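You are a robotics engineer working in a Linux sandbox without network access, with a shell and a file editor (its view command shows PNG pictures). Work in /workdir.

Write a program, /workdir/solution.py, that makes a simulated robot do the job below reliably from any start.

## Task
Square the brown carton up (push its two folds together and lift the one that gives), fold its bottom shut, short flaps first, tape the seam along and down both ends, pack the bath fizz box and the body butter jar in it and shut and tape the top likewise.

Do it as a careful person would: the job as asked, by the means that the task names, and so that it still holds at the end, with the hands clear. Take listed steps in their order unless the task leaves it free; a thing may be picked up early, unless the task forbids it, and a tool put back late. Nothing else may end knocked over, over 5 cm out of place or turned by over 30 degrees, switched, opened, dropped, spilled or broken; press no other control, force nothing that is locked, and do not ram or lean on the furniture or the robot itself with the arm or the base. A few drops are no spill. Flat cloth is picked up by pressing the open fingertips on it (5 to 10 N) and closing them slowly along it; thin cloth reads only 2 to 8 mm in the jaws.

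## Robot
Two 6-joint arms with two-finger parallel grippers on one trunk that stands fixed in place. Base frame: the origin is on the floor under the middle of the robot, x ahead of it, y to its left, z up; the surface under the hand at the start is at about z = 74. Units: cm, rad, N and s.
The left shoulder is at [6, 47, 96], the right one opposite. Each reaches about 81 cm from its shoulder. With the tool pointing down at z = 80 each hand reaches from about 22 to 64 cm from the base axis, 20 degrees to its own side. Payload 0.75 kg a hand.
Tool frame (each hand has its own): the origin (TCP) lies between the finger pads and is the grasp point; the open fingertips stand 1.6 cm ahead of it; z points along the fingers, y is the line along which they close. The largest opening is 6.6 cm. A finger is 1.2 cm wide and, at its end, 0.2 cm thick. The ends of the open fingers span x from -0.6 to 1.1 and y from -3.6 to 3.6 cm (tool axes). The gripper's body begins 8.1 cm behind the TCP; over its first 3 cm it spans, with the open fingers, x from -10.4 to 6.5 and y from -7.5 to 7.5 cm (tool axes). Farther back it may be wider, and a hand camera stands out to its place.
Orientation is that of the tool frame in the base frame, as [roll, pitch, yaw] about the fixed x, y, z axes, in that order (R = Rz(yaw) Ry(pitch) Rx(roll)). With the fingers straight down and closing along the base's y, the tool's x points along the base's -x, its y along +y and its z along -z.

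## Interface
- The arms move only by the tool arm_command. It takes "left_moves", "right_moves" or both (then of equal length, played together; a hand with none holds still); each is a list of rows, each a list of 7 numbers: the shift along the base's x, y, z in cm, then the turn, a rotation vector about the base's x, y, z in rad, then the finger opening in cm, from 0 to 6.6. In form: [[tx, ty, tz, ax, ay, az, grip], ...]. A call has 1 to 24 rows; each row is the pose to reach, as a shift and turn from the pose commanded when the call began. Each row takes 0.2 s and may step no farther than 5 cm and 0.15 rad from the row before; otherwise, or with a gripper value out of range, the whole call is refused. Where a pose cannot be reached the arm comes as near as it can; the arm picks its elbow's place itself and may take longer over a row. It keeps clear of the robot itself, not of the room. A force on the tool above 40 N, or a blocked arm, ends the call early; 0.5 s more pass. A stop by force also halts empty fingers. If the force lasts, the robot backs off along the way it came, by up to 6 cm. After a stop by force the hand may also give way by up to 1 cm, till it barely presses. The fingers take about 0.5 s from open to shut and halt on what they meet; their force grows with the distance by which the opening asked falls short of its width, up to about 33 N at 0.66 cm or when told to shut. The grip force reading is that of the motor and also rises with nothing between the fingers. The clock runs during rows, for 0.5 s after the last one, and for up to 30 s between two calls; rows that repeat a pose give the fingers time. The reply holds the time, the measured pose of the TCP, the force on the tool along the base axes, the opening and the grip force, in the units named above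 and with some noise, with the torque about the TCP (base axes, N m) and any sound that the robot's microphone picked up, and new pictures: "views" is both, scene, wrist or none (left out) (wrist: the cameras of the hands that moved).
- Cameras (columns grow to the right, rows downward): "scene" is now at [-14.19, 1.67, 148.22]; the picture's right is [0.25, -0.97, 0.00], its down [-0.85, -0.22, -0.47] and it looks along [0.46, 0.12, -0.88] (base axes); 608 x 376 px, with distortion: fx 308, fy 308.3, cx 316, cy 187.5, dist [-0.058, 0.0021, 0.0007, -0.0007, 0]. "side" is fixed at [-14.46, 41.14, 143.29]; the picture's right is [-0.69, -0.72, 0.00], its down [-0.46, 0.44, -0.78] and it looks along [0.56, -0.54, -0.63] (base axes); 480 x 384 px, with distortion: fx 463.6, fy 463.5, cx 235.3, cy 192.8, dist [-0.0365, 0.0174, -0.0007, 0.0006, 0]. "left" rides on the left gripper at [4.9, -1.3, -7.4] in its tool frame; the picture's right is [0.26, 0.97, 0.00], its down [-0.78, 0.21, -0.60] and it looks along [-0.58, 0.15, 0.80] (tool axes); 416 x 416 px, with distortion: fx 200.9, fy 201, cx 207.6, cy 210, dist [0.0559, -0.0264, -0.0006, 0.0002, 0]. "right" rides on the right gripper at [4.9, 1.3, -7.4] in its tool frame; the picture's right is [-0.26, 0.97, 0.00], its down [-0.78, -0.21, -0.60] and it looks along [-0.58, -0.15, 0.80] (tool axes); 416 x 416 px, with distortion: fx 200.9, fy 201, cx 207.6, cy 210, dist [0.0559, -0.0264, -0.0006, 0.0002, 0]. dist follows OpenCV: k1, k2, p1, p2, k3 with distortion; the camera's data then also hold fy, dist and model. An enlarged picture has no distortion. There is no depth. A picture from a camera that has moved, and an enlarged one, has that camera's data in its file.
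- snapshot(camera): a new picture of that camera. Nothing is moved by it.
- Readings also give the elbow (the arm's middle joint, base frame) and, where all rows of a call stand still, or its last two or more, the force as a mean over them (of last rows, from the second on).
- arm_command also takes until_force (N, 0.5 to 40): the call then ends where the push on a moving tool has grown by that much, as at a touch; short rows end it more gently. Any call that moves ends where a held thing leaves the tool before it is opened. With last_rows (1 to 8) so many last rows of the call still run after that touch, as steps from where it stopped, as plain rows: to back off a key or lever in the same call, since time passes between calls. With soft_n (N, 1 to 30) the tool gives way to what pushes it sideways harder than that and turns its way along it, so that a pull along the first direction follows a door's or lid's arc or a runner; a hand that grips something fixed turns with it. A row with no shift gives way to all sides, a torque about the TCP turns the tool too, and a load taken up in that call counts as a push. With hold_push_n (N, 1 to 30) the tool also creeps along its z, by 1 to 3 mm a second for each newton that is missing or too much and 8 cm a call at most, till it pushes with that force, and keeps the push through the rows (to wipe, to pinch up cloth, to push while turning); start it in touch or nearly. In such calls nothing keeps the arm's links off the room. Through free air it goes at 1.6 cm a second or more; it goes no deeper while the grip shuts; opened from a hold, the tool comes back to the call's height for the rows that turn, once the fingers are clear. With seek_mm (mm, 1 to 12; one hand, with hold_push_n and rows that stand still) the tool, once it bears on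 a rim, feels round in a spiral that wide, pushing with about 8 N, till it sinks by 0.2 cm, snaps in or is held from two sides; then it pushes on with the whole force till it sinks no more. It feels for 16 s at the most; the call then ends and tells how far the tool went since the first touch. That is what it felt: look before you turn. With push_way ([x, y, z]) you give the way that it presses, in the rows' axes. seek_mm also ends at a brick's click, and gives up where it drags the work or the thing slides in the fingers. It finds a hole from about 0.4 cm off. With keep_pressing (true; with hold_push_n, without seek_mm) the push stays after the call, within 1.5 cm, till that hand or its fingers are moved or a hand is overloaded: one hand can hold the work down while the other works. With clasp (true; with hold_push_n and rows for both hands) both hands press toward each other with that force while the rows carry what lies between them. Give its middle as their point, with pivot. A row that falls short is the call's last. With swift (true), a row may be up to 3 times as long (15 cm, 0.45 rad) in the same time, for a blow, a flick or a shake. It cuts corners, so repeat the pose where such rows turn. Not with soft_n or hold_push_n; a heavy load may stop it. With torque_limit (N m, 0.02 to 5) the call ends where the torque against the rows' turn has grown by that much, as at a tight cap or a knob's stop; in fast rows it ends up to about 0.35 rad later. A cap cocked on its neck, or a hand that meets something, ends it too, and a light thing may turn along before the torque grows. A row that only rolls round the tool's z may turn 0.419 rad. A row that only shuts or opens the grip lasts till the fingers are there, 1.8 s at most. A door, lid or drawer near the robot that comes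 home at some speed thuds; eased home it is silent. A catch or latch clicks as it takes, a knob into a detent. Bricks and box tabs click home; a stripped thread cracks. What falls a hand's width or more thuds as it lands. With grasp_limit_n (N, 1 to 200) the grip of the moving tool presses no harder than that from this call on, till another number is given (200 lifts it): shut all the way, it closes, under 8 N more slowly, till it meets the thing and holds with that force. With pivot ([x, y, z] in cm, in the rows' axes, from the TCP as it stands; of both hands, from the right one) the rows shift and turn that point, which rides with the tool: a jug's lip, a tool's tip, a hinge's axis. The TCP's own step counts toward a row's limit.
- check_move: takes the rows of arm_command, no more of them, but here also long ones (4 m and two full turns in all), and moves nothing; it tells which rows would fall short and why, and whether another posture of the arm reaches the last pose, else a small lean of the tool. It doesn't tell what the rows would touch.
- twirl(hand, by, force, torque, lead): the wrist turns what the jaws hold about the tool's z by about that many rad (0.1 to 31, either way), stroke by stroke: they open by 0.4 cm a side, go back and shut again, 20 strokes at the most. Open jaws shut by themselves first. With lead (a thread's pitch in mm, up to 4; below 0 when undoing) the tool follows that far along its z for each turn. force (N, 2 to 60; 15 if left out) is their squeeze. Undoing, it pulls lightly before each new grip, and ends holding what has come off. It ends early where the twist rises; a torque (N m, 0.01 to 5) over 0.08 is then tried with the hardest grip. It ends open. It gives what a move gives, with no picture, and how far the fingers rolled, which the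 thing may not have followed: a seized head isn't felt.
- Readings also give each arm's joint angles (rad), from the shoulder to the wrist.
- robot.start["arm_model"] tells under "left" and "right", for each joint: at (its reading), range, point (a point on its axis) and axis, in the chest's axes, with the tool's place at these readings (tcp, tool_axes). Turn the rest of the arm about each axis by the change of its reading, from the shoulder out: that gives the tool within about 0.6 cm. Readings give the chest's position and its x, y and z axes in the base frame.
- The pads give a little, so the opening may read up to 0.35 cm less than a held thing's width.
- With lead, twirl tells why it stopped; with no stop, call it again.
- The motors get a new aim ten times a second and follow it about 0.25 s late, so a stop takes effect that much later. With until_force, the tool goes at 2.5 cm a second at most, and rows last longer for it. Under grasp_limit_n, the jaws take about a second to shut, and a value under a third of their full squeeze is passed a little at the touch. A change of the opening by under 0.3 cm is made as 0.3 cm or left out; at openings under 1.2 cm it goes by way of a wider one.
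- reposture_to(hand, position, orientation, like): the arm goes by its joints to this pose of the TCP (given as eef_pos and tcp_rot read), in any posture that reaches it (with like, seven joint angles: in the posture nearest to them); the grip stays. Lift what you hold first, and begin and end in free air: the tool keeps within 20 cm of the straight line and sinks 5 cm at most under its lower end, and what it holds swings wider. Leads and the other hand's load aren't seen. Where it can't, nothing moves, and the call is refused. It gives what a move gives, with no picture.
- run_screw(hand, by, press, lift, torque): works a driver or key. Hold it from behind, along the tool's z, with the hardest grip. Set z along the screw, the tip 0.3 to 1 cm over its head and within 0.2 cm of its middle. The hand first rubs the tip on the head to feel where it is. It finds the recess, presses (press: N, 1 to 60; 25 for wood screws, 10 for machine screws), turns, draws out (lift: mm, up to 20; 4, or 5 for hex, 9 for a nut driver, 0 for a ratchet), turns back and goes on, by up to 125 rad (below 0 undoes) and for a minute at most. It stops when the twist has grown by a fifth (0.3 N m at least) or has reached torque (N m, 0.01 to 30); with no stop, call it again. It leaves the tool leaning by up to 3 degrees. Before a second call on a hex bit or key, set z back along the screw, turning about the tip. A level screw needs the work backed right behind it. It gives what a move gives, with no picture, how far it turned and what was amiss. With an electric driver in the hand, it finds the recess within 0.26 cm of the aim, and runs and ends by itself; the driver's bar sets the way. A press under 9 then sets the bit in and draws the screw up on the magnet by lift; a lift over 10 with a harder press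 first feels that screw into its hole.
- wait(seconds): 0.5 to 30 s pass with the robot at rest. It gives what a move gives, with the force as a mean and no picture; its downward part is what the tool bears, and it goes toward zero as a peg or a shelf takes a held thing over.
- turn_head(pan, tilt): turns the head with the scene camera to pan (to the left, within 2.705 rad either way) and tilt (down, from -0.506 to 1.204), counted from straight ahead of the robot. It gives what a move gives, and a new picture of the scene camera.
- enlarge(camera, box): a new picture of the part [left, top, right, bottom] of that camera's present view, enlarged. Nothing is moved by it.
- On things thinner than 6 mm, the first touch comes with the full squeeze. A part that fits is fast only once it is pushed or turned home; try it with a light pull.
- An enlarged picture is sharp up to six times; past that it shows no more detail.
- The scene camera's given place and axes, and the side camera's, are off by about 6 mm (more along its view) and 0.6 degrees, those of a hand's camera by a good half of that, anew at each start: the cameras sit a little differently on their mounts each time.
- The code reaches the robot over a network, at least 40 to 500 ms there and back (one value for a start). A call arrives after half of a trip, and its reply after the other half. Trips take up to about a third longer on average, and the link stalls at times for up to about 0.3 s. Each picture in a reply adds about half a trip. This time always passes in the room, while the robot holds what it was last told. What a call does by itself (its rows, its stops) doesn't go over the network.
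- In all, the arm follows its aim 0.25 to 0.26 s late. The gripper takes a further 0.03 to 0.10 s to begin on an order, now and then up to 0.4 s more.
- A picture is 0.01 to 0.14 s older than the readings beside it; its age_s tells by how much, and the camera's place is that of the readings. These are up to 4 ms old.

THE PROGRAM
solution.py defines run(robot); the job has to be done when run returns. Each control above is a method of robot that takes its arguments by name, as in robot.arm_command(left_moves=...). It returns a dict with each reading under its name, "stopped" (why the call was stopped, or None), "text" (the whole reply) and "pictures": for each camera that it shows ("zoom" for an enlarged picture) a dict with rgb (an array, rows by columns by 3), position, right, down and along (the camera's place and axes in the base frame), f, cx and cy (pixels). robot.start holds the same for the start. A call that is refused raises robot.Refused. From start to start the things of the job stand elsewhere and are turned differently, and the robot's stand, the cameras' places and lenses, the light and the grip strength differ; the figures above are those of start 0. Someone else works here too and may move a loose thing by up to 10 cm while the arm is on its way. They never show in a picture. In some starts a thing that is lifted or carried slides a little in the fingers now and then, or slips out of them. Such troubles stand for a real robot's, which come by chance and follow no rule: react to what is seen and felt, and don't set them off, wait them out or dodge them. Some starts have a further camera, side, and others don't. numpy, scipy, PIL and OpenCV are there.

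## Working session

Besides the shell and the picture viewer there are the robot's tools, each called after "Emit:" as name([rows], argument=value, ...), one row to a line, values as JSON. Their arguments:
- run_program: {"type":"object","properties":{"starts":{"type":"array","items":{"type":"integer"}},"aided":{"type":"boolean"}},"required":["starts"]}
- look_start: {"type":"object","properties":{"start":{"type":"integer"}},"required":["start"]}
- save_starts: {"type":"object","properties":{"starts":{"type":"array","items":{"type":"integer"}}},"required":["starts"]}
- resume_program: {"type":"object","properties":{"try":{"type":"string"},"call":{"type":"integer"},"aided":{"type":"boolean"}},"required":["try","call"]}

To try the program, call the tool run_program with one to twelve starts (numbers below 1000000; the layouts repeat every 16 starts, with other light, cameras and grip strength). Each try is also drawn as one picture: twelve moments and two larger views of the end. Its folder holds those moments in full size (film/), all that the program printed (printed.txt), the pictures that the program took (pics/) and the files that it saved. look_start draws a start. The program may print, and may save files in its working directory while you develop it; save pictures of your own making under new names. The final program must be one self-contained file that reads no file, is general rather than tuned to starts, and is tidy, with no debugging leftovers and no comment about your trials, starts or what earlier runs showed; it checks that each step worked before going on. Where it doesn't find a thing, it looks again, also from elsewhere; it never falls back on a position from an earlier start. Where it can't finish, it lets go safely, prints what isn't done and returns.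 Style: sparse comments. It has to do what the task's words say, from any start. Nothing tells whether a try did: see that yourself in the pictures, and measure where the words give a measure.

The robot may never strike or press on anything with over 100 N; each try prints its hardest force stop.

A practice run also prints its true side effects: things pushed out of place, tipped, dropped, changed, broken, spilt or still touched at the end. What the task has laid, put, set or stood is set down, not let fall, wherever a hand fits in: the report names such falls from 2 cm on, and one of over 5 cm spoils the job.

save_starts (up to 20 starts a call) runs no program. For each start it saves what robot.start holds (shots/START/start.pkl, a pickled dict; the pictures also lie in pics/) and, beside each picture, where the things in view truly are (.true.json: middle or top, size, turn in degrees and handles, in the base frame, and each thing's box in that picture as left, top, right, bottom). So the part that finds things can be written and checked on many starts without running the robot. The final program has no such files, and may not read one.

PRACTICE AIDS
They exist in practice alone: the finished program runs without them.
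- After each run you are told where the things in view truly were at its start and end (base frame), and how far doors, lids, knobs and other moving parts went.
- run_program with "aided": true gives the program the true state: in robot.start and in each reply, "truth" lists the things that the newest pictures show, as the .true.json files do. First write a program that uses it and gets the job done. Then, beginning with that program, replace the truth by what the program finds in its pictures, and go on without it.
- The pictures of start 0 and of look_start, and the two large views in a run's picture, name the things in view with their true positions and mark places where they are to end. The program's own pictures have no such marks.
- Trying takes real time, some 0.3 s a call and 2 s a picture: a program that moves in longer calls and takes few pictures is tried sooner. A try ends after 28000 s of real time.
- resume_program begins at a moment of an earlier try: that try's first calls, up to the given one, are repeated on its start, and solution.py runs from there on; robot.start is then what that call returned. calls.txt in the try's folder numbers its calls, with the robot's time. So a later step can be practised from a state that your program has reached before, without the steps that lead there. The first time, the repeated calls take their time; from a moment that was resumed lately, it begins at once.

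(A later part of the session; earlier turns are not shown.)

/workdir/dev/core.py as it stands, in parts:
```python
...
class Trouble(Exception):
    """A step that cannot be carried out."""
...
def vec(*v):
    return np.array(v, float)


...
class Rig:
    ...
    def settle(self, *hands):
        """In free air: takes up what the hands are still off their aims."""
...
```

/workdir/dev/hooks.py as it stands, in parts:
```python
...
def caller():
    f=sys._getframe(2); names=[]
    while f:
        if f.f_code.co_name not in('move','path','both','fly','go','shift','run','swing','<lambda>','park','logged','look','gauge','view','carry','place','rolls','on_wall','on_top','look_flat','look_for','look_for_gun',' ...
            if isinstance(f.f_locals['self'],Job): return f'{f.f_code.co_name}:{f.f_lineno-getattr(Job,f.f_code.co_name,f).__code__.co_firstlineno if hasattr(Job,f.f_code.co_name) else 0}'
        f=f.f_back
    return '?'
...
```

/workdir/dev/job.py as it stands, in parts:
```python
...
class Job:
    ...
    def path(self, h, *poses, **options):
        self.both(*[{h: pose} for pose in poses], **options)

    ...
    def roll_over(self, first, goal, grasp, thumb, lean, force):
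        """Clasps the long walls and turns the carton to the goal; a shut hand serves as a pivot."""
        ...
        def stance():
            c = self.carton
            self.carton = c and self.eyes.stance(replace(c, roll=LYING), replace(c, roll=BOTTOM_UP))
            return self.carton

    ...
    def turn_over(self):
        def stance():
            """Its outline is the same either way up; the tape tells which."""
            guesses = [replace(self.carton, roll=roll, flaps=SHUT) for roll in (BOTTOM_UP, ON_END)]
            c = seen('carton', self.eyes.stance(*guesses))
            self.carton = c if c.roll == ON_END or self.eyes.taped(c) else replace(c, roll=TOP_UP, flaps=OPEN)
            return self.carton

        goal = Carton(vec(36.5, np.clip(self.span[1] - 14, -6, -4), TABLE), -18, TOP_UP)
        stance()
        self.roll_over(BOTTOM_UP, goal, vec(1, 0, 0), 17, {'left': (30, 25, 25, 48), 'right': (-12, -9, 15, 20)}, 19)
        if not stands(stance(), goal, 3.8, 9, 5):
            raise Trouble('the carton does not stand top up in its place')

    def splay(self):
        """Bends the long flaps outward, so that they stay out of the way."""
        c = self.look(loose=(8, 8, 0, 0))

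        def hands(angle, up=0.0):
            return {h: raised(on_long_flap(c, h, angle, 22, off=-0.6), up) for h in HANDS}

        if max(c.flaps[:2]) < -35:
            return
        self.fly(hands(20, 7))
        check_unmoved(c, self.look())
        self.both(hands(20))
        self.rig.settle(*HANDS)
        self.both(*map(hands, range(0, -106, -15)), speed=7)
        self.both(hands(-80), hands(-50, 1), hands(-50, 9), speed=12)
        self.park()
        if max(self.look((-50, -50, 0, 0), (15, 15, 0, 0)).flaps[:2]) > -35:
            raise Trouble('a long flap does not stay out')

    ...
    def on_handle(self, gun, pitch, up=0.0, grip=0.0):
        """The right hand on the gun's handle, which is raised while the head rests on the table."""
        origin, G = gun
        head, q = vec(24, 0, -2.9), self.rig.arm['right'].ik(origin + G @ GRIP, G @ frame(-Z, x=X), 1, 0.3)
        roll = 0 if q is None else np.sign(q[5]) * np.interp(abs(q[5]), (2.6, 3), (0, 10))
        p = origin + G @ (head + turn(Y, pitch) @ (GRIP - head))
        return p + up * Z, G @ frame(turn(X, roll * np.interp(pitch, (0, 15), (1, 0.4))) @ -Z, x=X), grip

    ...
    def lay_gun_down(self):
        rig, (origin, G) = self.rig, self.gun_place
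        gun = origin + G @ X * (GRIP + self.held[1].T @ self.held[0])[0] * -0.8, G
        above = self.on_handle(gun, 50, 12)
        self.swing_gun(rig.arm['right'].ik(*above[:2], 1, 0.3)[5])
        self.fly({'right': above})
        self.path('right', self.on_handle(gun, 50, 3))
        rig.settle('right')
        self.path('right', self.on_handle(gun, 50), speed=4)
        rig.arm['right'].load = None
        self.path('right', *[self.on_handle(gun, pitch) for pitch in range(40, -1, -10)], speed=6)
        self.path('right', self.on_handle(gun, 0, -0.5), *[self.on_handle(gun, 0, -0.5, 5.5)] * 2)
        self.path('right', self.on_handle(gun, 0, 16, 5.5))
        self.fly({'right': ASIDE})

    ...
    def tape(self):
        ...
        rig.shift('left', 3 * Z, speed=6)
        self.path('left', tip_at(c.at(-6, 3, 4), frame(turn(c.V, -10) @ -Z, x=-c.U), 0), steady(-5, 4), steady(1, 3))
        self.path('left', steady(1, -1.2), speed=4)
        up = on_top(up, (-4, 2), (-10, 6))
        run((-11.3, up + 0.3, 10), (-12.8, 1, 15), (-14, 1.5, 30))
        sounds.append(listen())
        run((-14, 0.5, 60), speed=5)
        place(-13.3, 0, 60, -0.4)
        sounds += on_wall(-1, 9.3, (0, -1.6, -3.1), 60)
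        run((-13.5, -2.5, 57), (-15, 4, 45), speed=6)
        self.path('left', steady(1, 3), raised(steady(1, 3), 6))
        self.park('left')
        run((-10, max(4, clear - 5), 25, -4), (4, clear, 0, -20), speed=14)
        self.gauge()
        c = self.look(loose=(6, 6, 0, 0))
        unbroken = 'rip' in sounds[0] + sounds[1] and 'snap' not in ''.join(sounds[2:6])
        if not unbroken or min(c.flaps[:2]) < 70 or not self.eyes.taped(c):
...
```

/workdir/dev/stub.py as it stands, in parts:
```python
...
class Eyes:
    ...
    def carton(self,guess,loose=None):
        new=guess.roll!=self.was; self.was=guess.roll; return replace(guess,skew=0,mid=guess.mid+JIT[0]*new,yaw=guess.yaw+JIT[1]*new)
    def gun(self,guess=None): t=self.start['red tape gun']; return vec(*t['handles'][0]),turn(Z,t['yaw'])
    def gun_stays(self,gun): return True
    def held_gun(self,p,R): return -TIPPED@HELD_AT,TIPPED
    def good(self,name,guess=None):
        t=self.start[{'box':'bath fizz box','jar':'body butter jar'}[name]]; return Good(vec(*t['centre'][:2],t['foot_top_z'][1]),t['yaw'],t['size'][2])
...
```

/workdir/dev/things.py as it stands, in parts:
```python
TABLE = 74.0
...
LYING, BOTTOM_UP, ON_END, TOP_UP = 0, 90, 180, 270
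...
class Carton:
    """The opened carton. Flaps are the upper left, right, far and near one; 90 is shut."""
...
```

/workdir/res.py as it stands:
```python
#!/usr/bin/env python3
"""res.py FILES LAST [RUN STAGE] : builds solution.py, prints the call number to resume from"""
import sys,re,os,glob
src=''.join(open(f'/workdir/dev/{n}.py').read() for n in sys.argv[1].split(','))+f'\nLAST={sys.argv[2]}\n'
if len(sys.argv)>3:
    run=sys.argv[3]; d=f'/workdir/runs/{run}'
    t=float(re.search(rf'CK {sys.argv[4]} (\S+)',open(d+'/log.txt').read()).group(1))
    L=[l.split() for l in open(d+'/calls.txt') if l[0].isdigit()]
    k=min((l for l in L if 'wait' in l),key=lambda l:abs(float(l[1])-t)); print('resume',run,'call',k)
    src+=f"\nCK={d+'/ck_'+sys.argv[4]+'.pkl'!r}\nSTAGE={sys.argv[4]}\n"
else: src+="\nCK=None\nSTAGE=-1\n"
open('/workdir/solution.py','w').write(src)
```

View /tmp/tp.png

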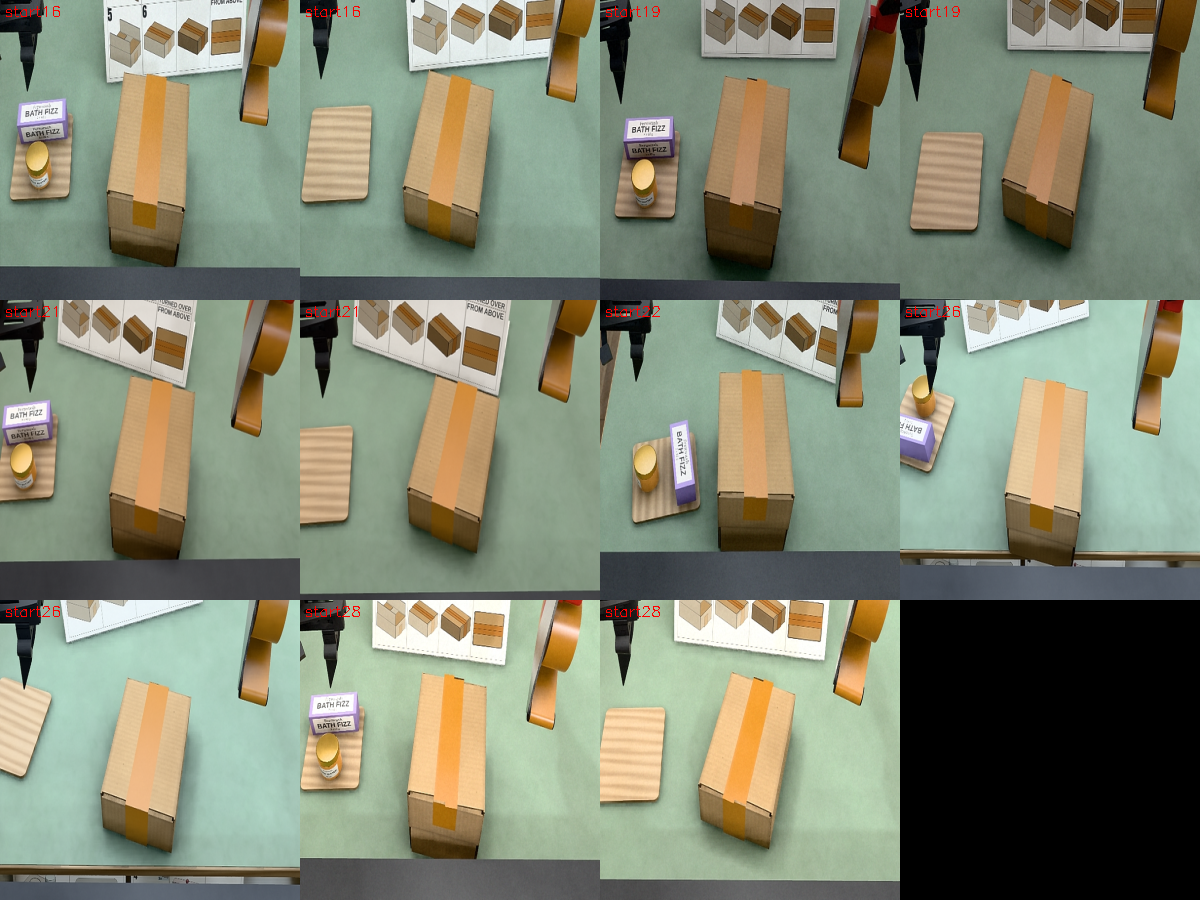

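```bash
cd /workdir && cp dev/job.py dev/job_068.py && python3 - <<'E'
s=open('dev/job.py').read()
a=s.index("        goal = Carton(vec(36.5, np.clip"); b=s.index("    def splay(self):")
s=s[:a]+'''        goal = Carton(vec(35.5, np.clip(self.span[1] - 14, -6, -4), TABLE), -18, TOP_UP)
        if stance().roll != TOP_UP:
            self.roll_over(BOTTOM_UP, goal, vec(1, 0, 0), 17, {'left': (30, 25, 25, 48), 'right': (-12, -9, 15, 20)}, 20)
            if stance().roll != TOP_UP:
                raise Trouble('the carton does not stand top up')

'''+s[b:]
s=s.replace("""        self.path('right', self.on_handle(gun, 50, 3))
        rig.settle('right')
        self.path('right', self.on_handle(gun, 50), speed=4)""","""        self.path('right', self.on_handle(gun, 50, 5), speed=8)
        rig.settle('right')
        self.path('right', self.on_handle(gun, 50), speed=4)""")
s=s.replace("(0, -1.6, -3.1), 60)","(0, -1.5, -2.9), 60)")
open('dev/job.py','w').write(s)
E
./res.py core,things,stub,job,hooks 99; for j in 0,0,0 6,0,0 -4,0,0 0,4,10 0,-4,-10 0,4,-10 0,-4,10; do echo JIT $j; JIT=$j python3 dev/mock.py 0 2>&1 | grep -E 'FAILED|done|retry' | cut -c1-150 | tail -2; done
```

```text
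JIT 0,0,0
retry t=668 make_room the carton does not slide
FAILED in 13 make_room Trouble('the carton does not slide')
JIT 6,0,0
done
JIT -4,0,0
retry t=678 make_room the carton does not slide
FAILED in 13 make_room Trouble('the carton does not slide')
JIT 0,4,10
retry t=673 make_room the carton does not slide
FAILED in 13 make_room Trouble('the carton does not slide')
JIT 0,-4,-10
retry t=669 make_room the carton does not slide
FAILED in 13 make_room Trouble('the carton does not slide')
JIT 0,4,-10
retry t=665 make_room the carton does not slide
FAILED in 13 make_room Trouble('the carton does not slide')
JIT 0,-4,10
retry t=674 make_room the carton does not slide
FAILED in 13 make_room Trouble('the carton does not slide')
```

```bash
cd /workdir && python3 - <<'E'
s=open('dev/stub.py').read()
s=s.replace("new=guess.roll!=self.was; self.was=guess.roll; return","new=guess.roll!=self.was; self.was=guess.roll\n        if 'make_room' in caller() and guess.mid[0]<36:\n            self.k=getattr(self,'k',0)+1\n            if self.k>1: guess=replace(guess,mid=guess.mid+min(4,37-guess.mid[0])*guess.U)\n        return")
open('dev/stub.py','w').write(s)
E
./res.py core,things,stub,job,hooks 99; for j in 0,0,0 7,0,0 -2.9,0,0 0,2.9,7.9 0,-2.9,-7.9 0,2.9,-7.9 0,-2.9,7.9; do echo JIT $j; JIT=$j python3 dev/mock.py 0 2>&1 | grep -E 'FAILED|done|retry' | cut -c1-150 | tail -2; done; ./res.py core,things,vision,job,hooks 99
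```

```text
JIT 0,0,0
done
JIT 7,0,0
done
JIT -2.9,0,0
done
JIT 0,2.9,7.9
done
JIT 0,-2.9,-7.9
done
JIT 0,2.9,-7.9
done
JIT 0,-2.9,7.9
done
```

Emit:
run_program(starts=[22,18,20,23,24,27,29,30], aided=true)

```text
start 22: the program ran to its end; ended at 492 s after 299 calls; force stops 0; side effects: order fizz is still touched; picture: runs/069_start22/film.png
truly, at the start (base frame, cm): brown carton middle [36.5, -12.6, 74.2], turned -96.0 degrees; bath fizz box middle [35.8, 11.2, 77.4], turned -168.0 degrees; brown carton inside top [32.8, -12.2, 81.8], turned -96.0 degrees; body butter jar middle [34.3, 20.2, 77.6], turned -171.0 degrees; brown carton left bottom flap middle [29.1, -8.8, 74.8], turned to 0.0 degrees (shut 90.0, open 0.0); brown carton left wall middle [36.8, -9.6, 74.8], turned to 2.0 degrees (shut 90.0, open 0.0); brown carton front bottom flap middle [28.4, -11.7, 74.2], turned to 0.0 degrees (shut 90.0, open 0.0); order board middle [35.0, 15.9, 74.4], turned -171.0 degrees; brown carton left top flap middle [44.5, -10.5, 74.8], turned to 0.0 degrees (shut 90.0, open 0.0); brown carton front top flap middle [44.6, -13.5, 74.2], turned to 0.0 degrees (shut 90.0, open 0.0); brown carton back bottom flap middle [26.7, -26.6, 75.1], turned to 0.0 degrees (shut 90.0, open 0.0); brown carton back wall middle [34.8, -27.5, 75.1], turned to 178.0 degrees (shut 90.0, open 0.0); brown carton back top flap middle [42.9, -28.4, 75.1], turned to 0.0 degrees (shut 90.0, open 0.0); carton leaflet middle [69.9, -20.0, 87.3], turned -110.0 degrees
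truly, at the end (base frame, cm): brown carton middle [38.9, -2.0, 78.5], turned 6.0 degrees; bath fizz box middle [34.2, -1.3, 101.7], turned -170.0 degrees; brown carton inside top [39.7, -9.6, 74.8], turned 6.0 degrees; body butter jar middle [34.3, 20.2, 77.6], turned -171.0 degrees; brown carton front top flap middle [38.6, 1.0, 85.2], turned to -50.8 degrees (shut 90.0, open 0.0); brown carton left top flap middle [29.2, -10.7, 86.2], turned to 0.1 degrees (shut 90.0, open 0.0); brown carton right top flap middle [50.4, -8.5, 86.2], turned to -0.1 degrees (shut 90.0, open 0.0); brown carton back top flap middle [40.9, -20.1, 85.3], turned to -49.5 degrees (shut 90.0, open 0.0); brown carton left wall middle [29.2, -10.7, 78.5], turned to 89.6 degrees (shut 90.0, open 0.0); brown carton front bottom flap middle [39.3, -5.8, 74.2], turned to 90.2 degrees (shut 90.0, open 0.0); brown carton back wall middle [40.6, -17.2, 78.5], turned to 90.4 degrees (shut 90.0, open 0.0); brown carton left bottom flap middle [33.0, -10.3, 74.6], turned to 89.9 degrees (shut 90.0, open 0.0); brown carton right wall middle [50.4, -8.5, 78.5], turned to 89.6 degrees (shut 90.0, open 0.0); brown carton back bottom flap middle [40.2, -13.4, 74.2], turned to 90.0 degrees (shut 90.0, open 0.0); brown carton right bottom flap middle [46.6, -8.9, 74.6], turned to 89.9 degrees (shut 90.0, open 0.0); order board middle [35.0, 15.9, 74.4], turned -171.0 degrees
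truly, parts that move: brown carton left bottom flap turns from 90 (shut) to 0 (open) degrees: 0 at the start, 0 to 102.2 on the way, 89.9 at the end; brown carton left wall turns from 90 (shut) to 0 (open) degrees: 2 at the start, 2 to 135 on the way, 89.6 at the end; brown carton front bottom flap turns from 90 (shut) to 0 (open) degrees: 0 at the start, -103.6 to 90.3 on the way, 90.2 at the end; brown carton left top flap turns from 90 (shut) to 0 (open) degrees: 0 at the start, 0 to 0.1 on the way, 0.1 at the end; brown carton front top flap turns from 90 (shut) to 0 (open) degrees: 0 at the start, -103.3 to 10.4 on the way, -50.8 at the end; brown carton back bottom flap turns from 90 (shut) to 0 (open) degrees: 0 at the start, -99 to 90.3 on the way, 90 at the end; brown carton back wall turns from 90 (shut) to 0 (open) degrees: 178 at the start, 45 to 178 on the way, 90.4 at the end; brown carton back top flap turns from 90 (shut) to 0 (open) degrees: 0 at the start, -100 to 9 on the way, -49.5 at the end
retry t=457 pack_box the box is not to be seen
retry t=485 pack_box the left hand cannot reach [ 39. -12.  85.]
retry t=488 pack_box the left hand cannot reach [38. -6. 97.]
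FAILED in 11 pack_box Trouble('the left hand cannot reach [38. -6. 97.]')

start 18: the program ran to its end; ended at 663 s after 394 calls; force stops 4, the hardest at 58 N; side effects: none; picture: runs/069_start18/film.png
truly, at the start (base frame, cm): brown carton middle [33.7, -7.3, 74.2], turned -97.0 degrees; bath fizz box middle [45.5, 19.2, 77.4], turned -84.0 degrees; brown carton inside top [30.0, -6.8, 81.8], turned -97.0 degrees; body butter jar middle [36.4, 18.8, 77.6], turned -87.0 degrees; brown carton left wall middle [34.1, -4.3, 74.8], turned to 2.0 degrees (shut 90.0, open 0.0); brown carton back wall middle [31.8, -22.2, 75.1], turned to 178.0 degrees (shut 90.0, open 0.0); brown carton front bottom flap middle [25.6, -6.3, 74.2], turned to 0.0 degrees (shut 90.0, open 0.0); brown carton left bottom flap middle [26.4, -3.3, 74.8], turned to 0.0 degrees (shut 90.0, open 0.0); brown carton front top flap middle [41.8, -8.3, 74.2], turned to 0.0 degrees (shut 90.0, open 0.0); brown carton left top flap middle [41.7, -5.3, 74.8], turned to 0.0 degrees (shut 90.0, open 0.0); brown carton back bottom flap middle [23.8, -21.1, 75.1], turned to 0.0 degrees (shut 90.0, open 0.0); brown carton back top flap middle [39.9, -23.2, 75.1], turned to 0.0 degrees (shut 90.0, open 0.0); order board middle [40.7, 19.0, 74.4], turned -87.0 degrees; carton leaflet middle [72.0, -5.1, 87.3], turned -105.0 degrees; red tape gun middle [41.0, -48.0, 76.9], turned 10.0 degrees
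truly, at the end (base frame, cm): brown carton middle [34.3, 5.7, 85.9], turned 157.0 degrees; bath fizz box middle [46.5, 19.2, 77.4], turned -76.0 degrees; brown carton inside top [31.3, -1.3, 89.6], turned 157.0 degrees; body butter jar middle [35.2, 17.7, 77.6], turned -108.0 degrees; brown carton back wall middle [28.9, -8.6, 85.9], turned to 87.6 degrees (shut 90.0, open 0.0); brown carton front top flap middle [34.3, 5.8, 77.8], turned to -0.1 degrees (shut 90.0, open 0.0); brown carton back top flap middle [28.8, -8.8, 77.8], turned to -2.9 degrees (shut 90.0, open 0.0); brown carton back bottom flap middle [30.4, -5.1, 90.2], turned to 90.2 degrees (shut 90.0, open 0.0); brown carton left top flap middle [41.4, -5.7, 78.2], turned to 0.0 degrees (shut 90.0, open 0.0); order board middle [40.8, 19.0, 74.4], turned -87.0 degrees; brown carton left bottom flap middle [37.8, -4.3, 89.8], turned to 89.9 degrees (shut 90.0, open 0.0); brown carton left wall middle [41.4, -5.7, 85.9], turned to 92.4 degrees (shut 90.0, open 0.0); brown carton right bottom flap middle [25.4, 1.4, 89.8], turned to 89.9 degrees (shut 90.0, open 0.0); brown carton front bottom flap middle [32.8, 2.2, 90.2], turned to 90.2 degrees (shut 90.0, open 0.0); brown carton right wall middle [21.8, 2.8, 85.9], turned to 92.4 degrees (shut 90.0, open 0.0); brown carton right top flap middle [21.9, 2.8, 78.2], turned to 1.3 degrees (shut 90.0, open 0.0)
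truly, parts that move: brown carton left wall turns from 90 (shut) to 0 (open) degrees: 2 at the start, 2 to 135 on the way, 92.4 at the end; brown carton back wall turns from 90 (shut) to 0 (open) degrees: 178 at the start, 45 to 178 on the way, 87.6 at the end; brown carton front bottom flap turns from 90 (shut) to 0 (open) degrees: 0 at the start, -102.3 to 90.3 on the way, 90.2 at the end; brown carton left bottom flap turns from 90 (shut) to 0 (open) degrees: 0 at the start, 0 to 109.1 on the way, 89.9 at the end; brown carton front top flap turns from 90 (shut) to 0 (open) degrees: 0 at the start, -4.6 to 5.9 on the way, -0.1 at the end; brown carton left top flap turns from 90 (shut) to 0 (open) degrees: 0 at the start, 0 to 0 on the way, 0 at the end; brown carton back bottom flap turns from 90 (shut) to 0 (open) degrees: 0 at the start, -100.2 to 90.3 on the way, 90.2 at the end; brown carton back top flap turns from 90 (shut) to 0 (open) degrees: 0 at the start, -10.4 to 8.4 on the way, -2.9 at the end
retry t=364 tape the strip of tape is not whole
retry t=516 turn_over stopped in row 3 (right hand): the force on the tool passed its limit 
retry t=560 turn_over stopped in row 6 (left hand): the force on the tool passed its limit a
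retry t=612 turn_over stopped in row 4 (right hand): the force on the tool passed its limit 
FAILED in 9 turn_over Stopped('stopped in row 6 (left hand): the force on the tool passed its limit at 58 N (the readings are from after the stop); the commanded pose is no

start 20: the program ran to its end; ended at 821 s after 505 calls; force stops 0; side effects: none; picture: runs/069_start20/film.png
truly, at the start (base frame, cm): brown carton middle [31.4, -13.0, 74.2], turned -90.0 degrees; bath fizz box middle [39.8, 18.5, 77.4], turned -87.0 degrees; brown carton inside top [27.7, -13.0, 81.8], turned -90.0 degrees; body butter jar middle [30.7, 18.5, 77.6], turned -90.0 degrees; brown carton left wall middle [31.4, -10.0, 74.8], turned to 2.0 degrees (shut 90.0, open 0.0); brown carton left top flap middle [39.2, -10.0, 74.8], turned to 0.0 degrees (shut 90.0, open 0.0); brown carton front top flap middle [39.6, -13.0, 74.2], turned to 0.0 degrees (shut 90.0, open 0.0); brown carton left bottom flap middle [23.7, -10.0, 74.8], turned to 0.0 degrees (shut 90.0, open 0.0); order board middle [35.0, 18.5, 74.4], turned -90.0 degrees; brown carton front bottom flap middle [23.3, -13.0, 74.2], turned to 0.0 degrees (shut 90.0, open 0.0); brown carton back wall middle [31.4, -28.0, 75.1], turned to 178.0 degrees (shut 90.0, open 0.0); brown carton back top flap middle [39.6, -28.0, 75.1], turned to 0.0 degrees (shut 90.0, open 0.0); brown carton back bottom flap middle [23.3, -28.0, 75.1], turned to 0.0 degrees (shut 90.0, open 0.0); brown carton right wall middle [31.4, -31.0, 74.4], turned to 2.0 degrees (shut 90.0, open 0.0); brown carton right top flap middle [39.2, -31.0, 74.4], turned to -0.0 degrees (shut 90.0, open 0.0); brown carton right bottom flap middle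 [23.7, -31.0, 74.4], turned to -0.0 degrees (shut 90.0, open 0.0)
truly, at the end (base frame, cm): brown carton middle [39.7, 1.4, 78.5], turned -18.0 degrees; bath fizz box middle [33.3, -7.6, 77.2], turned -19.0 degrees; brown carton inside top [37.2, -5.9, 74.8], turned -18.0 degrees; body butter jar middle [43.7, -6.5, 77.4], turned -120.0 degrees; red tape gun middle [36.1, -48.2, 76.9], turned 7.0 degrees; order board middle [35.0, 18.5, 74.4], turned -90.0 degrees; brown carton left top flap middle [30.7, -3.7, 82.4], turned to 90.0 degrees (shut 90.0, open 0.0); brown carton front top flap middle [38.5, -2.2, 82.8], turned to 90.3 degrees (shut 90.0, open 0.0); brown carton left wall middle [27.1, -2.5, 78.5], turned to 90.0 degrees (shut 90.0, open 0.0); brown carton back top flap middle [36.0, -9.6, 82.8], turned to 90.2 degrees (shut 90.0, open 0.0); brown carton left bottom flap middle [30.7, -3.7, 74.5], turned to 89.7 degrees (shut 90.0, open 0.0); brown carton right top flap middle [43.7, -8.1, 82.4], turned to 90.0 degrees (shut 90.0, open 0.0); brown carton front bottom flap middle [38.5, -2.2, 74.2], turned to 90.0 degrees (shut 90.0, open 0.0); brown carton back wall middle [34.8, -13.2, 78.5], turned to 90.0 degrees (shut 90.0, open 0.0)
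truly, parts that move: brown carton left wall turns from 90 (shut) to 0 (open) degrees: 2 at the start, 2 to 135 on the way, 90 at the end; brown carton left top flap turns from 90 (shut) to 0 (open) degrees: 0 at the start, 0 to 95.7 on the way, 90 at the end; brown carton front top flap turns from 90 (shut) to 0 (open) degrees: 0 at the start, -95.9 to 90.3 on the way, 90.3 at the end; brown carton left bottom flap turns from 90 (shut) to 0 (open) degrees: 0 at the start, 0 to 96.4 on the way, 89.7 at the end; brown carton front bottom flap turns from 90 (shut) to 0 (open) degrees: 0 at the start, -94.1 to 90.3 on the way, 90 at the end; brown carton back wall turns from 90 (shut) to 0 (open) degrees: 178 at the start, 45 to 178 on the way, 90 at the end; brown carton back top flap turns from 90 (shut) to 0 (open) degrees: 0 at the start, -99.8 to 90.3 on the way, 90.2 at the end; brown carton back bottom flap turns from 90 (shut) to 0 (open) degrees: 0 at the start, -99.2 to 90.3 on the way, 90 at the end
done

start 23: the program ran to its end; ended at 181 s after 97 calls; force stops 9, the hardest at 68 N; side effects: none; picture: runs/069_start23/film.png
truly, at the start (base frame, cm): brown carton middle [36.2, 8.2, 74.2], turned -105.0 degrees; bath fizz box middle [46.1, 31.9, 77.4], turned -83.0 degrees; brown carton inside top [32.6, 9.1, 81.8], turned -105.0 degrees; body butter jar middle [37.0, 31.3, 77.6], turned -86.0 degrees; brown carton back wall middle [32.4, -6.3, 75.1], turned to 178.0 degrees (shut 90.0, open 0.0); brown carton back top flap middle [40.3, -8.4, 75.1], turned to 0.0 degrees (shut 90.0, open 0.0); brown carton back bottom flap middle [24.5, -4.3, 75.1], turned to 0.0 degrees (shut 90.0, open 0.0); brown carton front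 top flap middle [44.0, 6.1, 74.2], turned to 0.0 degrees (shut 90.0, open 0.0); brown carton left wall middle [36.9, 11.1, 74.8], turned to 2.0 degrees (shut 90.0, open 0.0); brown carton left top flap middle [44.4, 9.2, 74.8], turned to 0.0 degrees (shut 90.0, open 0.0); brown carton front bottom flap middle [28.3, 10.2, 74.2], turned to 0.0 degrees (shut 90.0, open 0.0); brown carton left bottom flap middle [29.4, 13.0, 74.8], turned to 0.0 degrees (shut 90.0, open 0.0); order board middle [41.3, 31.6, 74.4], turned -86.0 degrees; carton leaflet middle [69.9, 0.7, 87.3], turned -85.0 degrees; red tape gun middle [41.0, -38.0, 76.9], turned 10.0 degrees
truly, at the end (base frame, cm): brown carton middle [36.7, -1.3, 74.2], turned -92.0 degrees; bath fizz box middle [46.1, 31.9, 77.4], turned -83.0 degrees; brown carton inside top [33.0, -1.1, 81.8], turned -92.0 degrees; body butter jar middle [37.0, 31.3, 77.6], turned -86.0 degrees; brown carton right wall middle [36.0, -19.3, 74.4], turned to 2.0 degrees (shut 90.0, open 0.0); red tape gun middle [41.0, -38.0, 76.9], turned 10.0 degrees; brown carton right top flap middle [43.7, -19.6, 74.4], turned to 0.0 degrees (shut 90.0, open 0.0); brown carton right bottom flap middle [28.2, -18.9, 74.4], turned to 0.0 degrees (shut 90.0, open 0.0); brown carton back wall middle [36.1, -16.2, 75.1], turned to 178.0 degrees (shut 90.0, open 0.0); brown carton back top flap middle [44.2, -16.6, 75.1], turned to -0.0 degrees (shut 90.0, open 0.0); brown carton back bottom flap middle [28.0, -15.9, 75.1], turned to 0.0 degrees (shut 90.0, open 0.0); order board middle [41.3, 31.6, 74.4], turned -86.0 degrees; brown carton left bottom flap middle [29.1, 2.1, 74.8], turned to 0.0 degrees (shut 90.0, open 0.0); brown carton left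 wall middle [36.8, 1.8, 74.8], turned to 2.0 degrees (shut 90.0, open 0.0); brown carton front bottom flap middle [28.6, -0.9, 74.2], turned to 0.1 degrees (shut 90.0, open 0.0); brown carton left top flap middle [44.6, 1.4, 74.8], turned to 0.0 degrees (shut 90.0, open 0.0)
truly, parts that move: brown carton back wall turns from 90 (shut) to 0 (open) degrees: 178 at the start, 178 to 178 on the way, 178 at the end; brown carton back top flap turns from 90 (shut) to 0 (open) degrees: 0 at the start, 0 to 0 on the way, -0 at the end; brown carton back bottom flap turns from 90 (shut) to 0 (open) degrees: 0 at the start, 0 to 0 on the way, 0 at the end; brown carton front top flap turns from 90 (shut) to 0 (open) degrees: 0 at the start, 0 to 0.1 on the way, 0.1 at the end; brown carton left wall turns from 90 (shut) to 0 (open) degrees: 2 at the start, 2 to 2 on the way, 2 at the end; brown carton left top flap turns from 90 (shut) to 0 (open) degrees: 0 at the start, 0 to 0 on the way, 0 at the end; brown carton front bottom flap turns from 90 (shut) to 0 (open) degrees: 0 at the start, 0 to 0.1 on the way, 0.1 at the end; brown carton left bottom flap turns from 90 (shut) to 0 (open) degrees: 0 at the start, 0 to 0 on the way, 0 at the end
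retry t=77 square_up stopped in row 3 (left hand): the force on the tool passed its limit a
retry t=115 square_up stopped in row 3 (left hand): the force on the tool passed its limit a
retry t=148 square_up stopped in row 3 (left hand): the force on the tool passed its limit a
FAILED in 1 square_up Stopped('stopped in row 3 (left hand): the force on the tool passed its limit at 62 N (the readings are from after the stop); the commanded pose is no

start 24: the program ran to its end; ended at 356 s after 242 calls; force stops 0; side effects: order carton left bottom is still touched; order carton right bottom is still touched; picture: runs/069_start24/film.png
truly, at the start (base frame, cm): brown carton middle [37.6, -7.6, 74.2], turned 17.0 degrees; bath fizz box middle [44.8, 20.8, 77.4], turned -92.0 degrees; brown carton inside top [38.6, -11.2, 81.8], turned 17.0 degrees; body butter jar middle [35.8, 21.7, 77.6], turned -95.0 degrees; brown carton left bottom flap middle [36.9, -15.9, 74.8], turned to 0.0 degrees (shut 90.0, open 0.0); brown carton front bottom flap middle [39.9, -15.4, 74.2], turned to 0.0 degrees (shut 90.0, open 0.0); brown carton left wall middle [34.7, -8.5, 74.8], turned to 2.0 degrees (shut 90.0, open 0.0); order board middle [40.0, 21.3, 74.4], turned -95.0 degrees; brown carton back bottom flap middle [54.3, -11.1, 75.1], turned to 0.0 degrees (shut 90.0, open 0.0); brown carton left top flap middle [32.5, -1.1, 74.8], turned to 0.0 degrees (shut 90.0, open 0.0); brown carton front top flap middle [35.2, 0.1, 74.2], turned to 0.0 degrees (shut 90.0, open 0.0); brown carton back wall middle [51.9, -3.3, 75.1], turned to 178.0 degrees (shut 90.0, open 0.0); brown carton back top flap middle [49.6, 4.5, 75.1], turned to 0.0 degrees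 (shut 90.0, open 0.0); red tape gun middle [41.0, -48.0, 76.9], turned 10.0 degrees; carton leaflet middle [78.3, -12.9, 87.3], turned -101.0 degrees
truly, at the end (base frame, cm): brown carton middle [31.8, 7.8, 85.9], turned -172.0 degrees; bath fizz box middle [44.8, 20.8, 77.4], turned -92.0 degrees; brown carton inside top [32.9, 0.2, 89.6], turned -172.0 degrees; body butter jar middle [35.8, 21.7, 77.6], turned -95.0 degrees; brown carton back wall middle [33.5, -7.5, 85.9], turned to 91.9 degrees (shut 90.0, open 0.0); brown carton back bottom flap middle [33.6, -7.9, 94.0], turned to -5.7 degrees (shut 90.0, open 0.0); brown carton left bottom flap middle [40.5, 1.4, 92.5], turned to 45.0 degrees (shut 90.0, open 0.0); brown carton right bottom flap middle [25.7, -1.0, 88.9], turned to 104.3 degrees (shut 90.0, open 0.0); brown carton left wall middle [43.2, 1.7, 85.9], turned to 88.1 degrees (shut 90.0, open 0.0); brown carton back top flap middle [33.5, -7.5, 77.8], turned to -1.0 degrees (shut 90.0, open 0.0); brown carton right wall middle [22.1, -1.4, 85.9], turned to 88.1 degrees (shut 90.0, open 0.0); brown carton front bottom flap middle [31.3, 10.7, 92.6], turned to -50.7 degrees (shut 90.0, open 0.0); brown carton left top flap middle [43.2, 1.7, 78.2], turned to 0.3 degrees (shut 90.0, open 0.0); brown carton right top flap middle [22.0, -1.4, 78.2], turned to -0.4 degrees (shut 90.0, open 0.0); brown carton front top flap middle [31.8, 7.7, 77.8], turned to 1.2 degrees (shut 90.0, open 0.0); order board middle [40.0, 21.3, 74.4], turned -95.0 degrees
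truly, parts that move: brown carton left bottom flap turns from 90 (shut) to 0 (open) degrees: 0 at the start, 0 to 88.3 on the way, 45 at the end; brown carton front bottom flap turns from 90 (shut) to 0 (open) degrees: 0 at the start, -102.8 to 0 on the way, -50.7 at the end; brown carton left wall turns from 90 (shut) to 0 (open) degrees: 2 at the start, 2 to 135 on the way, 88.1 at the end; brown carton back bottom flap turns from 90 (shut) to 0 (open) degrees: 0 at the start, -95.6 to 31.7 on the way, -5.7 at the end; brown carton left top flap turns from 90 (shut) to 0 (open) degrees: 0 at the start, 0 to 0.4 on the way, 0.3 at the end; brown carton front top flap turns from 90 (shut) to 0 (open) degrees: 0 at the start, -0.2 to 4.2 on the way, 1.2 at the end; brown carton back wall turns from 90 (shut) to 0 (open) degrees: 178 at the start, 45 to 178 on the way, 91.9 at the end; brown carton back top flap turns from 90 (shut) to 0 (open) degrees: 0 at the start, -4.7 to 0.5 on the way, -1 at the end
retry t=197 stand_up the carton does not stand square in its place
retry t=319 fold_right_flap the right flap is not down
retry t=343 fold_right_flap the right flap is not down
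retry t=351 fold_right_flap the right hand cannot reach [ 40.  -3. 104.]
FAILED in 5 fold_right_flap Trouble('the right hand cannot reach [ 40.  -3. 104.]')

start 27: the program ran to its end; ended at 924 s after 516 calls; force stops 0; side effects: none; picture: runs/069_start27/film.png
truly, at the start (base frame, cm): brown carton middle [40.9, -8.8, 74.2], turned -82.0 degrees; bath fizz box middle [44.4, 21.2, 77.4], turned -87.0 degrees; brown carton inside top [37.2, -9.3, 81.8], turned -82.0 degrees; body butter jar middle [35.3, 21.3, 77.6], turned -90.0 degrees; order board middle [39.6, 21.3, 74.4], turned -90.0 degrees; brown carton front bottom flap middle [32.8, -9.9, 74.2], turned to 0.0 degrees (shut 90.0, open 0.0); brown carton left bottom flap middle [32.8, -6.8, 74.8], turned to 0.0 degrees (shut 90.0, open 0.0); brown carton back bottom flap middle [34.8, -24.7, 75.1], turned to 0.0 degrees (shut 90.0, open 0.0); brown carton left wall middle [40.5, -5.8, 74.8], turned to 2.0 degrees (shut 90.0, open 0.0); brown carton back wall middle [42.9, -23.6, 75.1], turned to 178.0 degrees (shut 90.0, open 0.0); brown carton left top flap middle [48.1, -4.8, 74.8], turned to 0.0 degrees (shut 90.0, open 0.0); brown carton front top flap middle [48.9, -7.7, 74.2], turned to 0.0 degrees (shut 90.0, open 0.0); brown carton back top flap middle [50.9, -22.5, 75.1], turned to 0.0 degrees (shut 90.0, open 0.0); red tape gun middle [41.0, -48.0, 76.9], turned 10.0 degrees
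truly, at the end (base frame, cm): brown carton middle [40.2, 2.7, 78.6], turned -21.0 degrees; bath fizz box middle [34.0, -5.7, 77.2], turned -21.0 degrees; brown carton inside top [37.5, -4.5, 74.8], turned -21.0 degrees; body butter jar middle [44.8, -5.8, 77.5], turned -129.0 degrees; red tape gun middle [41.1, -48.4, 76.9], turned 7.0 degrees; brown carton left top flap middle [31.1, -2.1, 82.4], turned to 90.0 degrees (shut 90.0, open 0.0); brown carton front top flap middle [38.8, -0.9, 82.8], turned to 90.3 degrees (shut 90.0, open 0.0); order board middle [39.6, 21.3, 74.4], turned -90.0 degrees; brown carton left wall middle [27.5, -0.8, 78.5], turned to 89.6 degrees (shut 90.0, open 0.0); brown carton back top flap middle [36.2, -8.2, 82.8], turned to 90.3 degrees (shut 90.0, open 0.0); brown carton left bottom flap middle [31.1, -2.1, 74.6], turned to 89.7 degrees (shut 90.0, open 0.0); brown carton right top flap middle [43.9, -7.0, 82.4], turned to 90.0 degrees (shut 90.0, open 0.0); brown carton front bottom flap middle [38.8, -0.9, 74.2], turned to 89.7 degrees (shut 90.0, open 0.0); brown carton back wall middle [34.8, -11.7, 78.5], turned to 90.4 degrees (shut 90.0, open 0.0); brown carton back bottom flap middle [36.2, -8.1, 74.2], turned to 89.7 degrees (shut 90.0, open 0.0)
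truly, parts that move: brown carton front bottom flap turns from 90 (shut) to 0 (open) degrees: 0 at the start, -98.4 to 90.3 on the way, 89.7 at the end; brown carton left bottom flap turns from 90 (shut) to 0 (open) degrees: 0 at the start, 0 to 96.2 on the way, 89.7 at the end; brown carton back bottom flap turns from 90 (shut) to 0 (open) degrees: 0 at the start, -98.1 to 90.3 on the way, 89.7 at the end; brown carton left wall turns from 90 (shut) to 0 (open) degrees: 2 at the start, 2 to 135 on the way, 89.6 at the end; brown carton back wall turns from 90 (shut) to 0 (open) degrees: 178 at the start, 45 to 178 on the way, 90.4 at the end; brown carton left top flap turns from 90 (shut) to 0 (open) degrees: 0 at the start, 0 to 105.9 on the way, 90 at the end; brown carton front top flap turns from 90 (shut) to 0 (open) degrees: 0 at the start, -98 to 90.3 on the way, 90.3 at the end; brown carton back top flap turns from 90 (shut) to 0 (open) degrees: 0 at the start, -100.7 to 90.5 on the way, 90.3 at the end
retry t=302 tape stopped in row 5 (right hand): the held thing left the tool; the comma
retry t=426 tape the strip of tape is not whole
done

start 29: the program ran to its end; ended at 615 s after 383 calls; force stops 1, the hardest at 40 N; side effects: order carton right top is still touched; order carton left top is still touched; picture: runs/069_start29/film.png
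truly, at the start (base frame, cm): brown carton middle [32.7, -9.8, 74.2], turned -60.0 degrees; bath fizz box middle [43.3, 35.2, 77.4], turned -11.0 degrees; brown carton inside top [29.5, -11.7, 81.8], turned -60.0 degrees; body butter jar middle [41.1, 26.4, 77.6], turned -14.0 degrees; brown carton left wall middle [31.1, -7.2, 74.8], turned to 2.0 degrees (shut 90.0, open 0.0); brown carton left bottom flap middle [24.5, -11.1, 74.8], turned to 0.0 degrees (shut 90.0, open 0.0); brown carton front bottom flap middle [25.6, -13.9, 74.2], turned to 0.0 degrees (shut 90.0, open 0.0); brown carton left top flap middle [37.8, -3.3, 74.8], turned to 0.0 degrees (shut 90.0, open 0.0); brown carton front top flap middle [39.7, -5.7, 74.2], turned to 0.0 degrees (shut 90.0, open 0.0); order board middle [42.1, 30.5, 74.4], turned -14.0 degrees; brown carton back wall middle [40.2, -22.8, 75.1], turned to 178.0 degrees (shut 90.0, open 0.0); brown carton back bottom flap middle [33.2, -26.9, 75.1], turned to 0.0 degrees (shut 90.0, open 0.0); brown carton back top flap middle [47.3, -18.7, 75.1], turned to 0.0 degrees (shut 90.0, open 0.0)
truly, at the end (base frame, cm): brown carton middle [43.3, 2.9, 79.1], turned -27.0 degrees; bath fizz box middle [36.2, -4.7, 77.4], turned -29.0 degrees; brown carton inside top [39.9, -3.8, 75.1], turned -27.0 degrees; body butter jar middle [44.9, -11.7, 77.7], turned 63.0 degrees; brown carton left top flap middle [33.8, -0.9, 81.5], turned to 107.9 degrees (shut 90.0, open 0.0); brown carton right top flap middle [46.1, -7.5, 82.8], turned to 88.5 degrees (shut 90.0, open 0.0); brown carton back top flap middle [38.0, -9.0, 85.7], turned to 42.5 degrees (shut 90.0, open 0.0); brown carton front top flap middle [44.5, 5.2, 86.0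], turned to -48.7 degrees (shut 90.0, open 0.0); brown carton front bottom flap middle [41.7, -0.4, 74.6], turned to 89.9 degrees (shut 90.0, open 0.0); brown carton left bottom flap middle [34.1, -0.7, 74.8], turned to 89.7 degrees (shut 90.0, open 0.0); brown carton back bottom flap middle [38.7, -7.5, 74.3], turned to 89.9 degrees (shut 90.0, open 0.0); brown carton back wall middle [37.0, -11.1, 78.5], turned to 92.4 degrees (shut 90.0, open 0.0); brown carton left wall middle [30.6, 0.7, 78.8], turned to 87.6 degrees (shut 90.0, open 0.0); brown carton right bottom flap middle [46.3, -7.2, 74.8], turned to 89.7 degrees (shut 90.0, open 0.0); order board middle [42.1, 30.5, 74.4], turned -14.0 degrees; carton leaflet middle [78.7, -2.4, 87.3], turned -75.0 degrees
truly, parts that move: brown carton left wall turns from 90 (shut) to 0 (open) degrees: 2 at the start, 2 to 135 on the way, 87.6 at the end; brown carton left bottom flap turns from 90 (shut) to 0 (open) degrees: 0 at the start, 0 to 90 on the way, 89.7 at the end; brown carton front bottom flap turns from 90 (shut) to 0 (open) degrees: 0 at the start, -98.5 to 90.1 on the way, 89.9 at the end; brown carton left top flap turns from 90 (shut) to 0 (open) degrees: 0 at the start, 0 to 110.4 on the way, 107.9 at the end; brown carton front top flap turns from 90 (shut) to 0 (open) degrees: 0 at the start, -97.7 to 5.5 on the way, -48.7 at the end; brown carton back wall turns from 90 (shut) to 0 (open) degrees: 178 at the start, 45 to 178 on the way, 92.4 at the end; brown carton back bottom flap turns from 90 (shut) to 0 (open) degrees: 0 at the start, -93.9 to 90.3 on the way, 89.9 at the end; brown carton back top flap turns from 90 (shut) to 0 (open) degrees: 0 at the start, -95.7 to 89.7 on the way, 42.5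 at the end
retry t=597 fold_right_flap stopped in row 7 (left hand): the force on the tool passed its limit a
retry t=604 fold_right_flap the right hand cannot reach [48. -6. 95.]
retry t=609 fold_right_flap the right hand cannot reach [47. -7. 96.]
FAILED in 16 fold_right_flap Trouble('the right hand cannot reach [47. -7. 96.]')

start 30: the program ran to its end; ended at 722 s after 469 calls; force stops 0; side effects: none; picture: runs/069_start30/film.png
truly, at the start (base frame, cm): brown carton middle [34.1, -15.3, 74.2], turned -90.0 degrees; bath fizz box middle [39.2, 14.0, 77.4], turned 94.0 degrees; brown carton inside top [30.4, -15.3, 81.8], turned -90.0 degrees; body butter jar middle [48.3, 14.3, 77.6], turned 91.0 degrees; order board middle [44.0, 14.2, 74.4], turned 91.0 degrees; brown carton back wall middle [34.1, -30.3, 75.1], turned to 178.0 degrees (shut 90.0, open 0.0); brown carton left wall middle [34.1, -12.3, 74.8], turned to 2.0 degrees (shut 90.0, open 0.0); brown carton back top flap middle [42.2, -30.3, 75.1], turned to 0.0 degrees (shut 90.0, open 0.0); brown carton back bottom flap middle [25.9, -30.3, 75.1], turned to 0.0 degrees (shut 90.0, open 0.0); brown carton left top flap middle [41.8, -12.3, 74.8], turned to 0.0 degrees (shut 90.0, open 0.0); brown carton left bottom flap middle [26.3, -12.3, 74.8], turned to 0.0 degrees (shut 90.0, open 0.0); brown carton front top flap middle [42.2, -15.3, 74.2], turned to 0.0 degrees (shut 90.0, open 0.0); brown carton front bottom flap middle [25.9, -15.3, 74.2], turned to 0.0 degrees (shut 90.0, open 0.0)
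truly, at the end (base frame, cm): brown carton middle [41.0, 0.4, 78.5], turned -22.0 degrees; bath fizz box middle [35.0, -7.5, 77.2], turned 156.0 degrees; brown carton inside top [38.1, -6.7, 74.8], turned -22.0 degrees; body butter jar middle [45.1, -8.1, 77.4], turned 45.0 degrees; red tape gun middle [41.4, -58.2, 76.9], turned 8.0 degrees; brown carton left top flap middle [32.0, -4.1, 82.4], turned to 90.0 degrees (shut 90.0, open 0.0); brown carton front top flap middle [39.5, -3.2, 82.8], turned to 90.3 degrees (shut 90.0, open 0.0); brown carton left wall middle [28.4, -2.8, 78.5], turned to 87.7 degrees (shut 90.0, open 0.0); order board middle [44.0, 14.2, 74.4], turned 91.0 degrees; brown carton back top flap middle [37.1, -10.5, 82.8], turned to 90.2 degrees (shut 90.0, open 0.0); brown carton left bottom flap middle [32.0, -4.1, 74.5], turned to 89.7 degrees (shut 90.0, open 0.0); brown carton front bottom flap middle [39.5, -3.2, 74.2], turned to 90.0 degrees (shut 90.0, open 0.0); brown carton right top flap middle [44.6, -9.6, 82.4], turned to 90.0 degrees (shut 90.0, open 0.0)
truly, parts that move: brown carton back wall turns from 90 (shut) to 0 (open) degrees: 178 at the start, 45 to 178 on the way, 92.3 at the end; brown carton left wall turns from 90 (shut) to 0 (open) degrees: 2 at the start, 2 to 135 on the way, 87.7 at the end; brown carton back top flap turns from 90 (shut) to 0 (open) degrees: 0 at the start, -96.7 to 90.3 on the way, 90.2 at the end; brown carton back bottom flap turns from 90 (shut) to 0 (open) degrees: 0 at the start, -98.1 to 90.3 on the way, 90 at the end; brown carton left top flap turns from 90 (shut) to 0 (open) degrees: 0 at the start, -1.2 to 103.5 on the way, 90 at the end; brown carton left bottom flap turns from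 90 (shut) to 0 (open) degrees: 0 at the start, 0 to 96.4 on the way, 89.7 at the end; brown carton front top flap turns from 90 (shut) to 0 (open) degrees: 0 at the start, -98.5 to 90.3 on the way, 90.3 at the end; brown carton front bottom flap turns from 90 (shut) to 0 (open) degrees: 0 at the start, -97.4 to 90.2 on the way, 90 at the end
done
```

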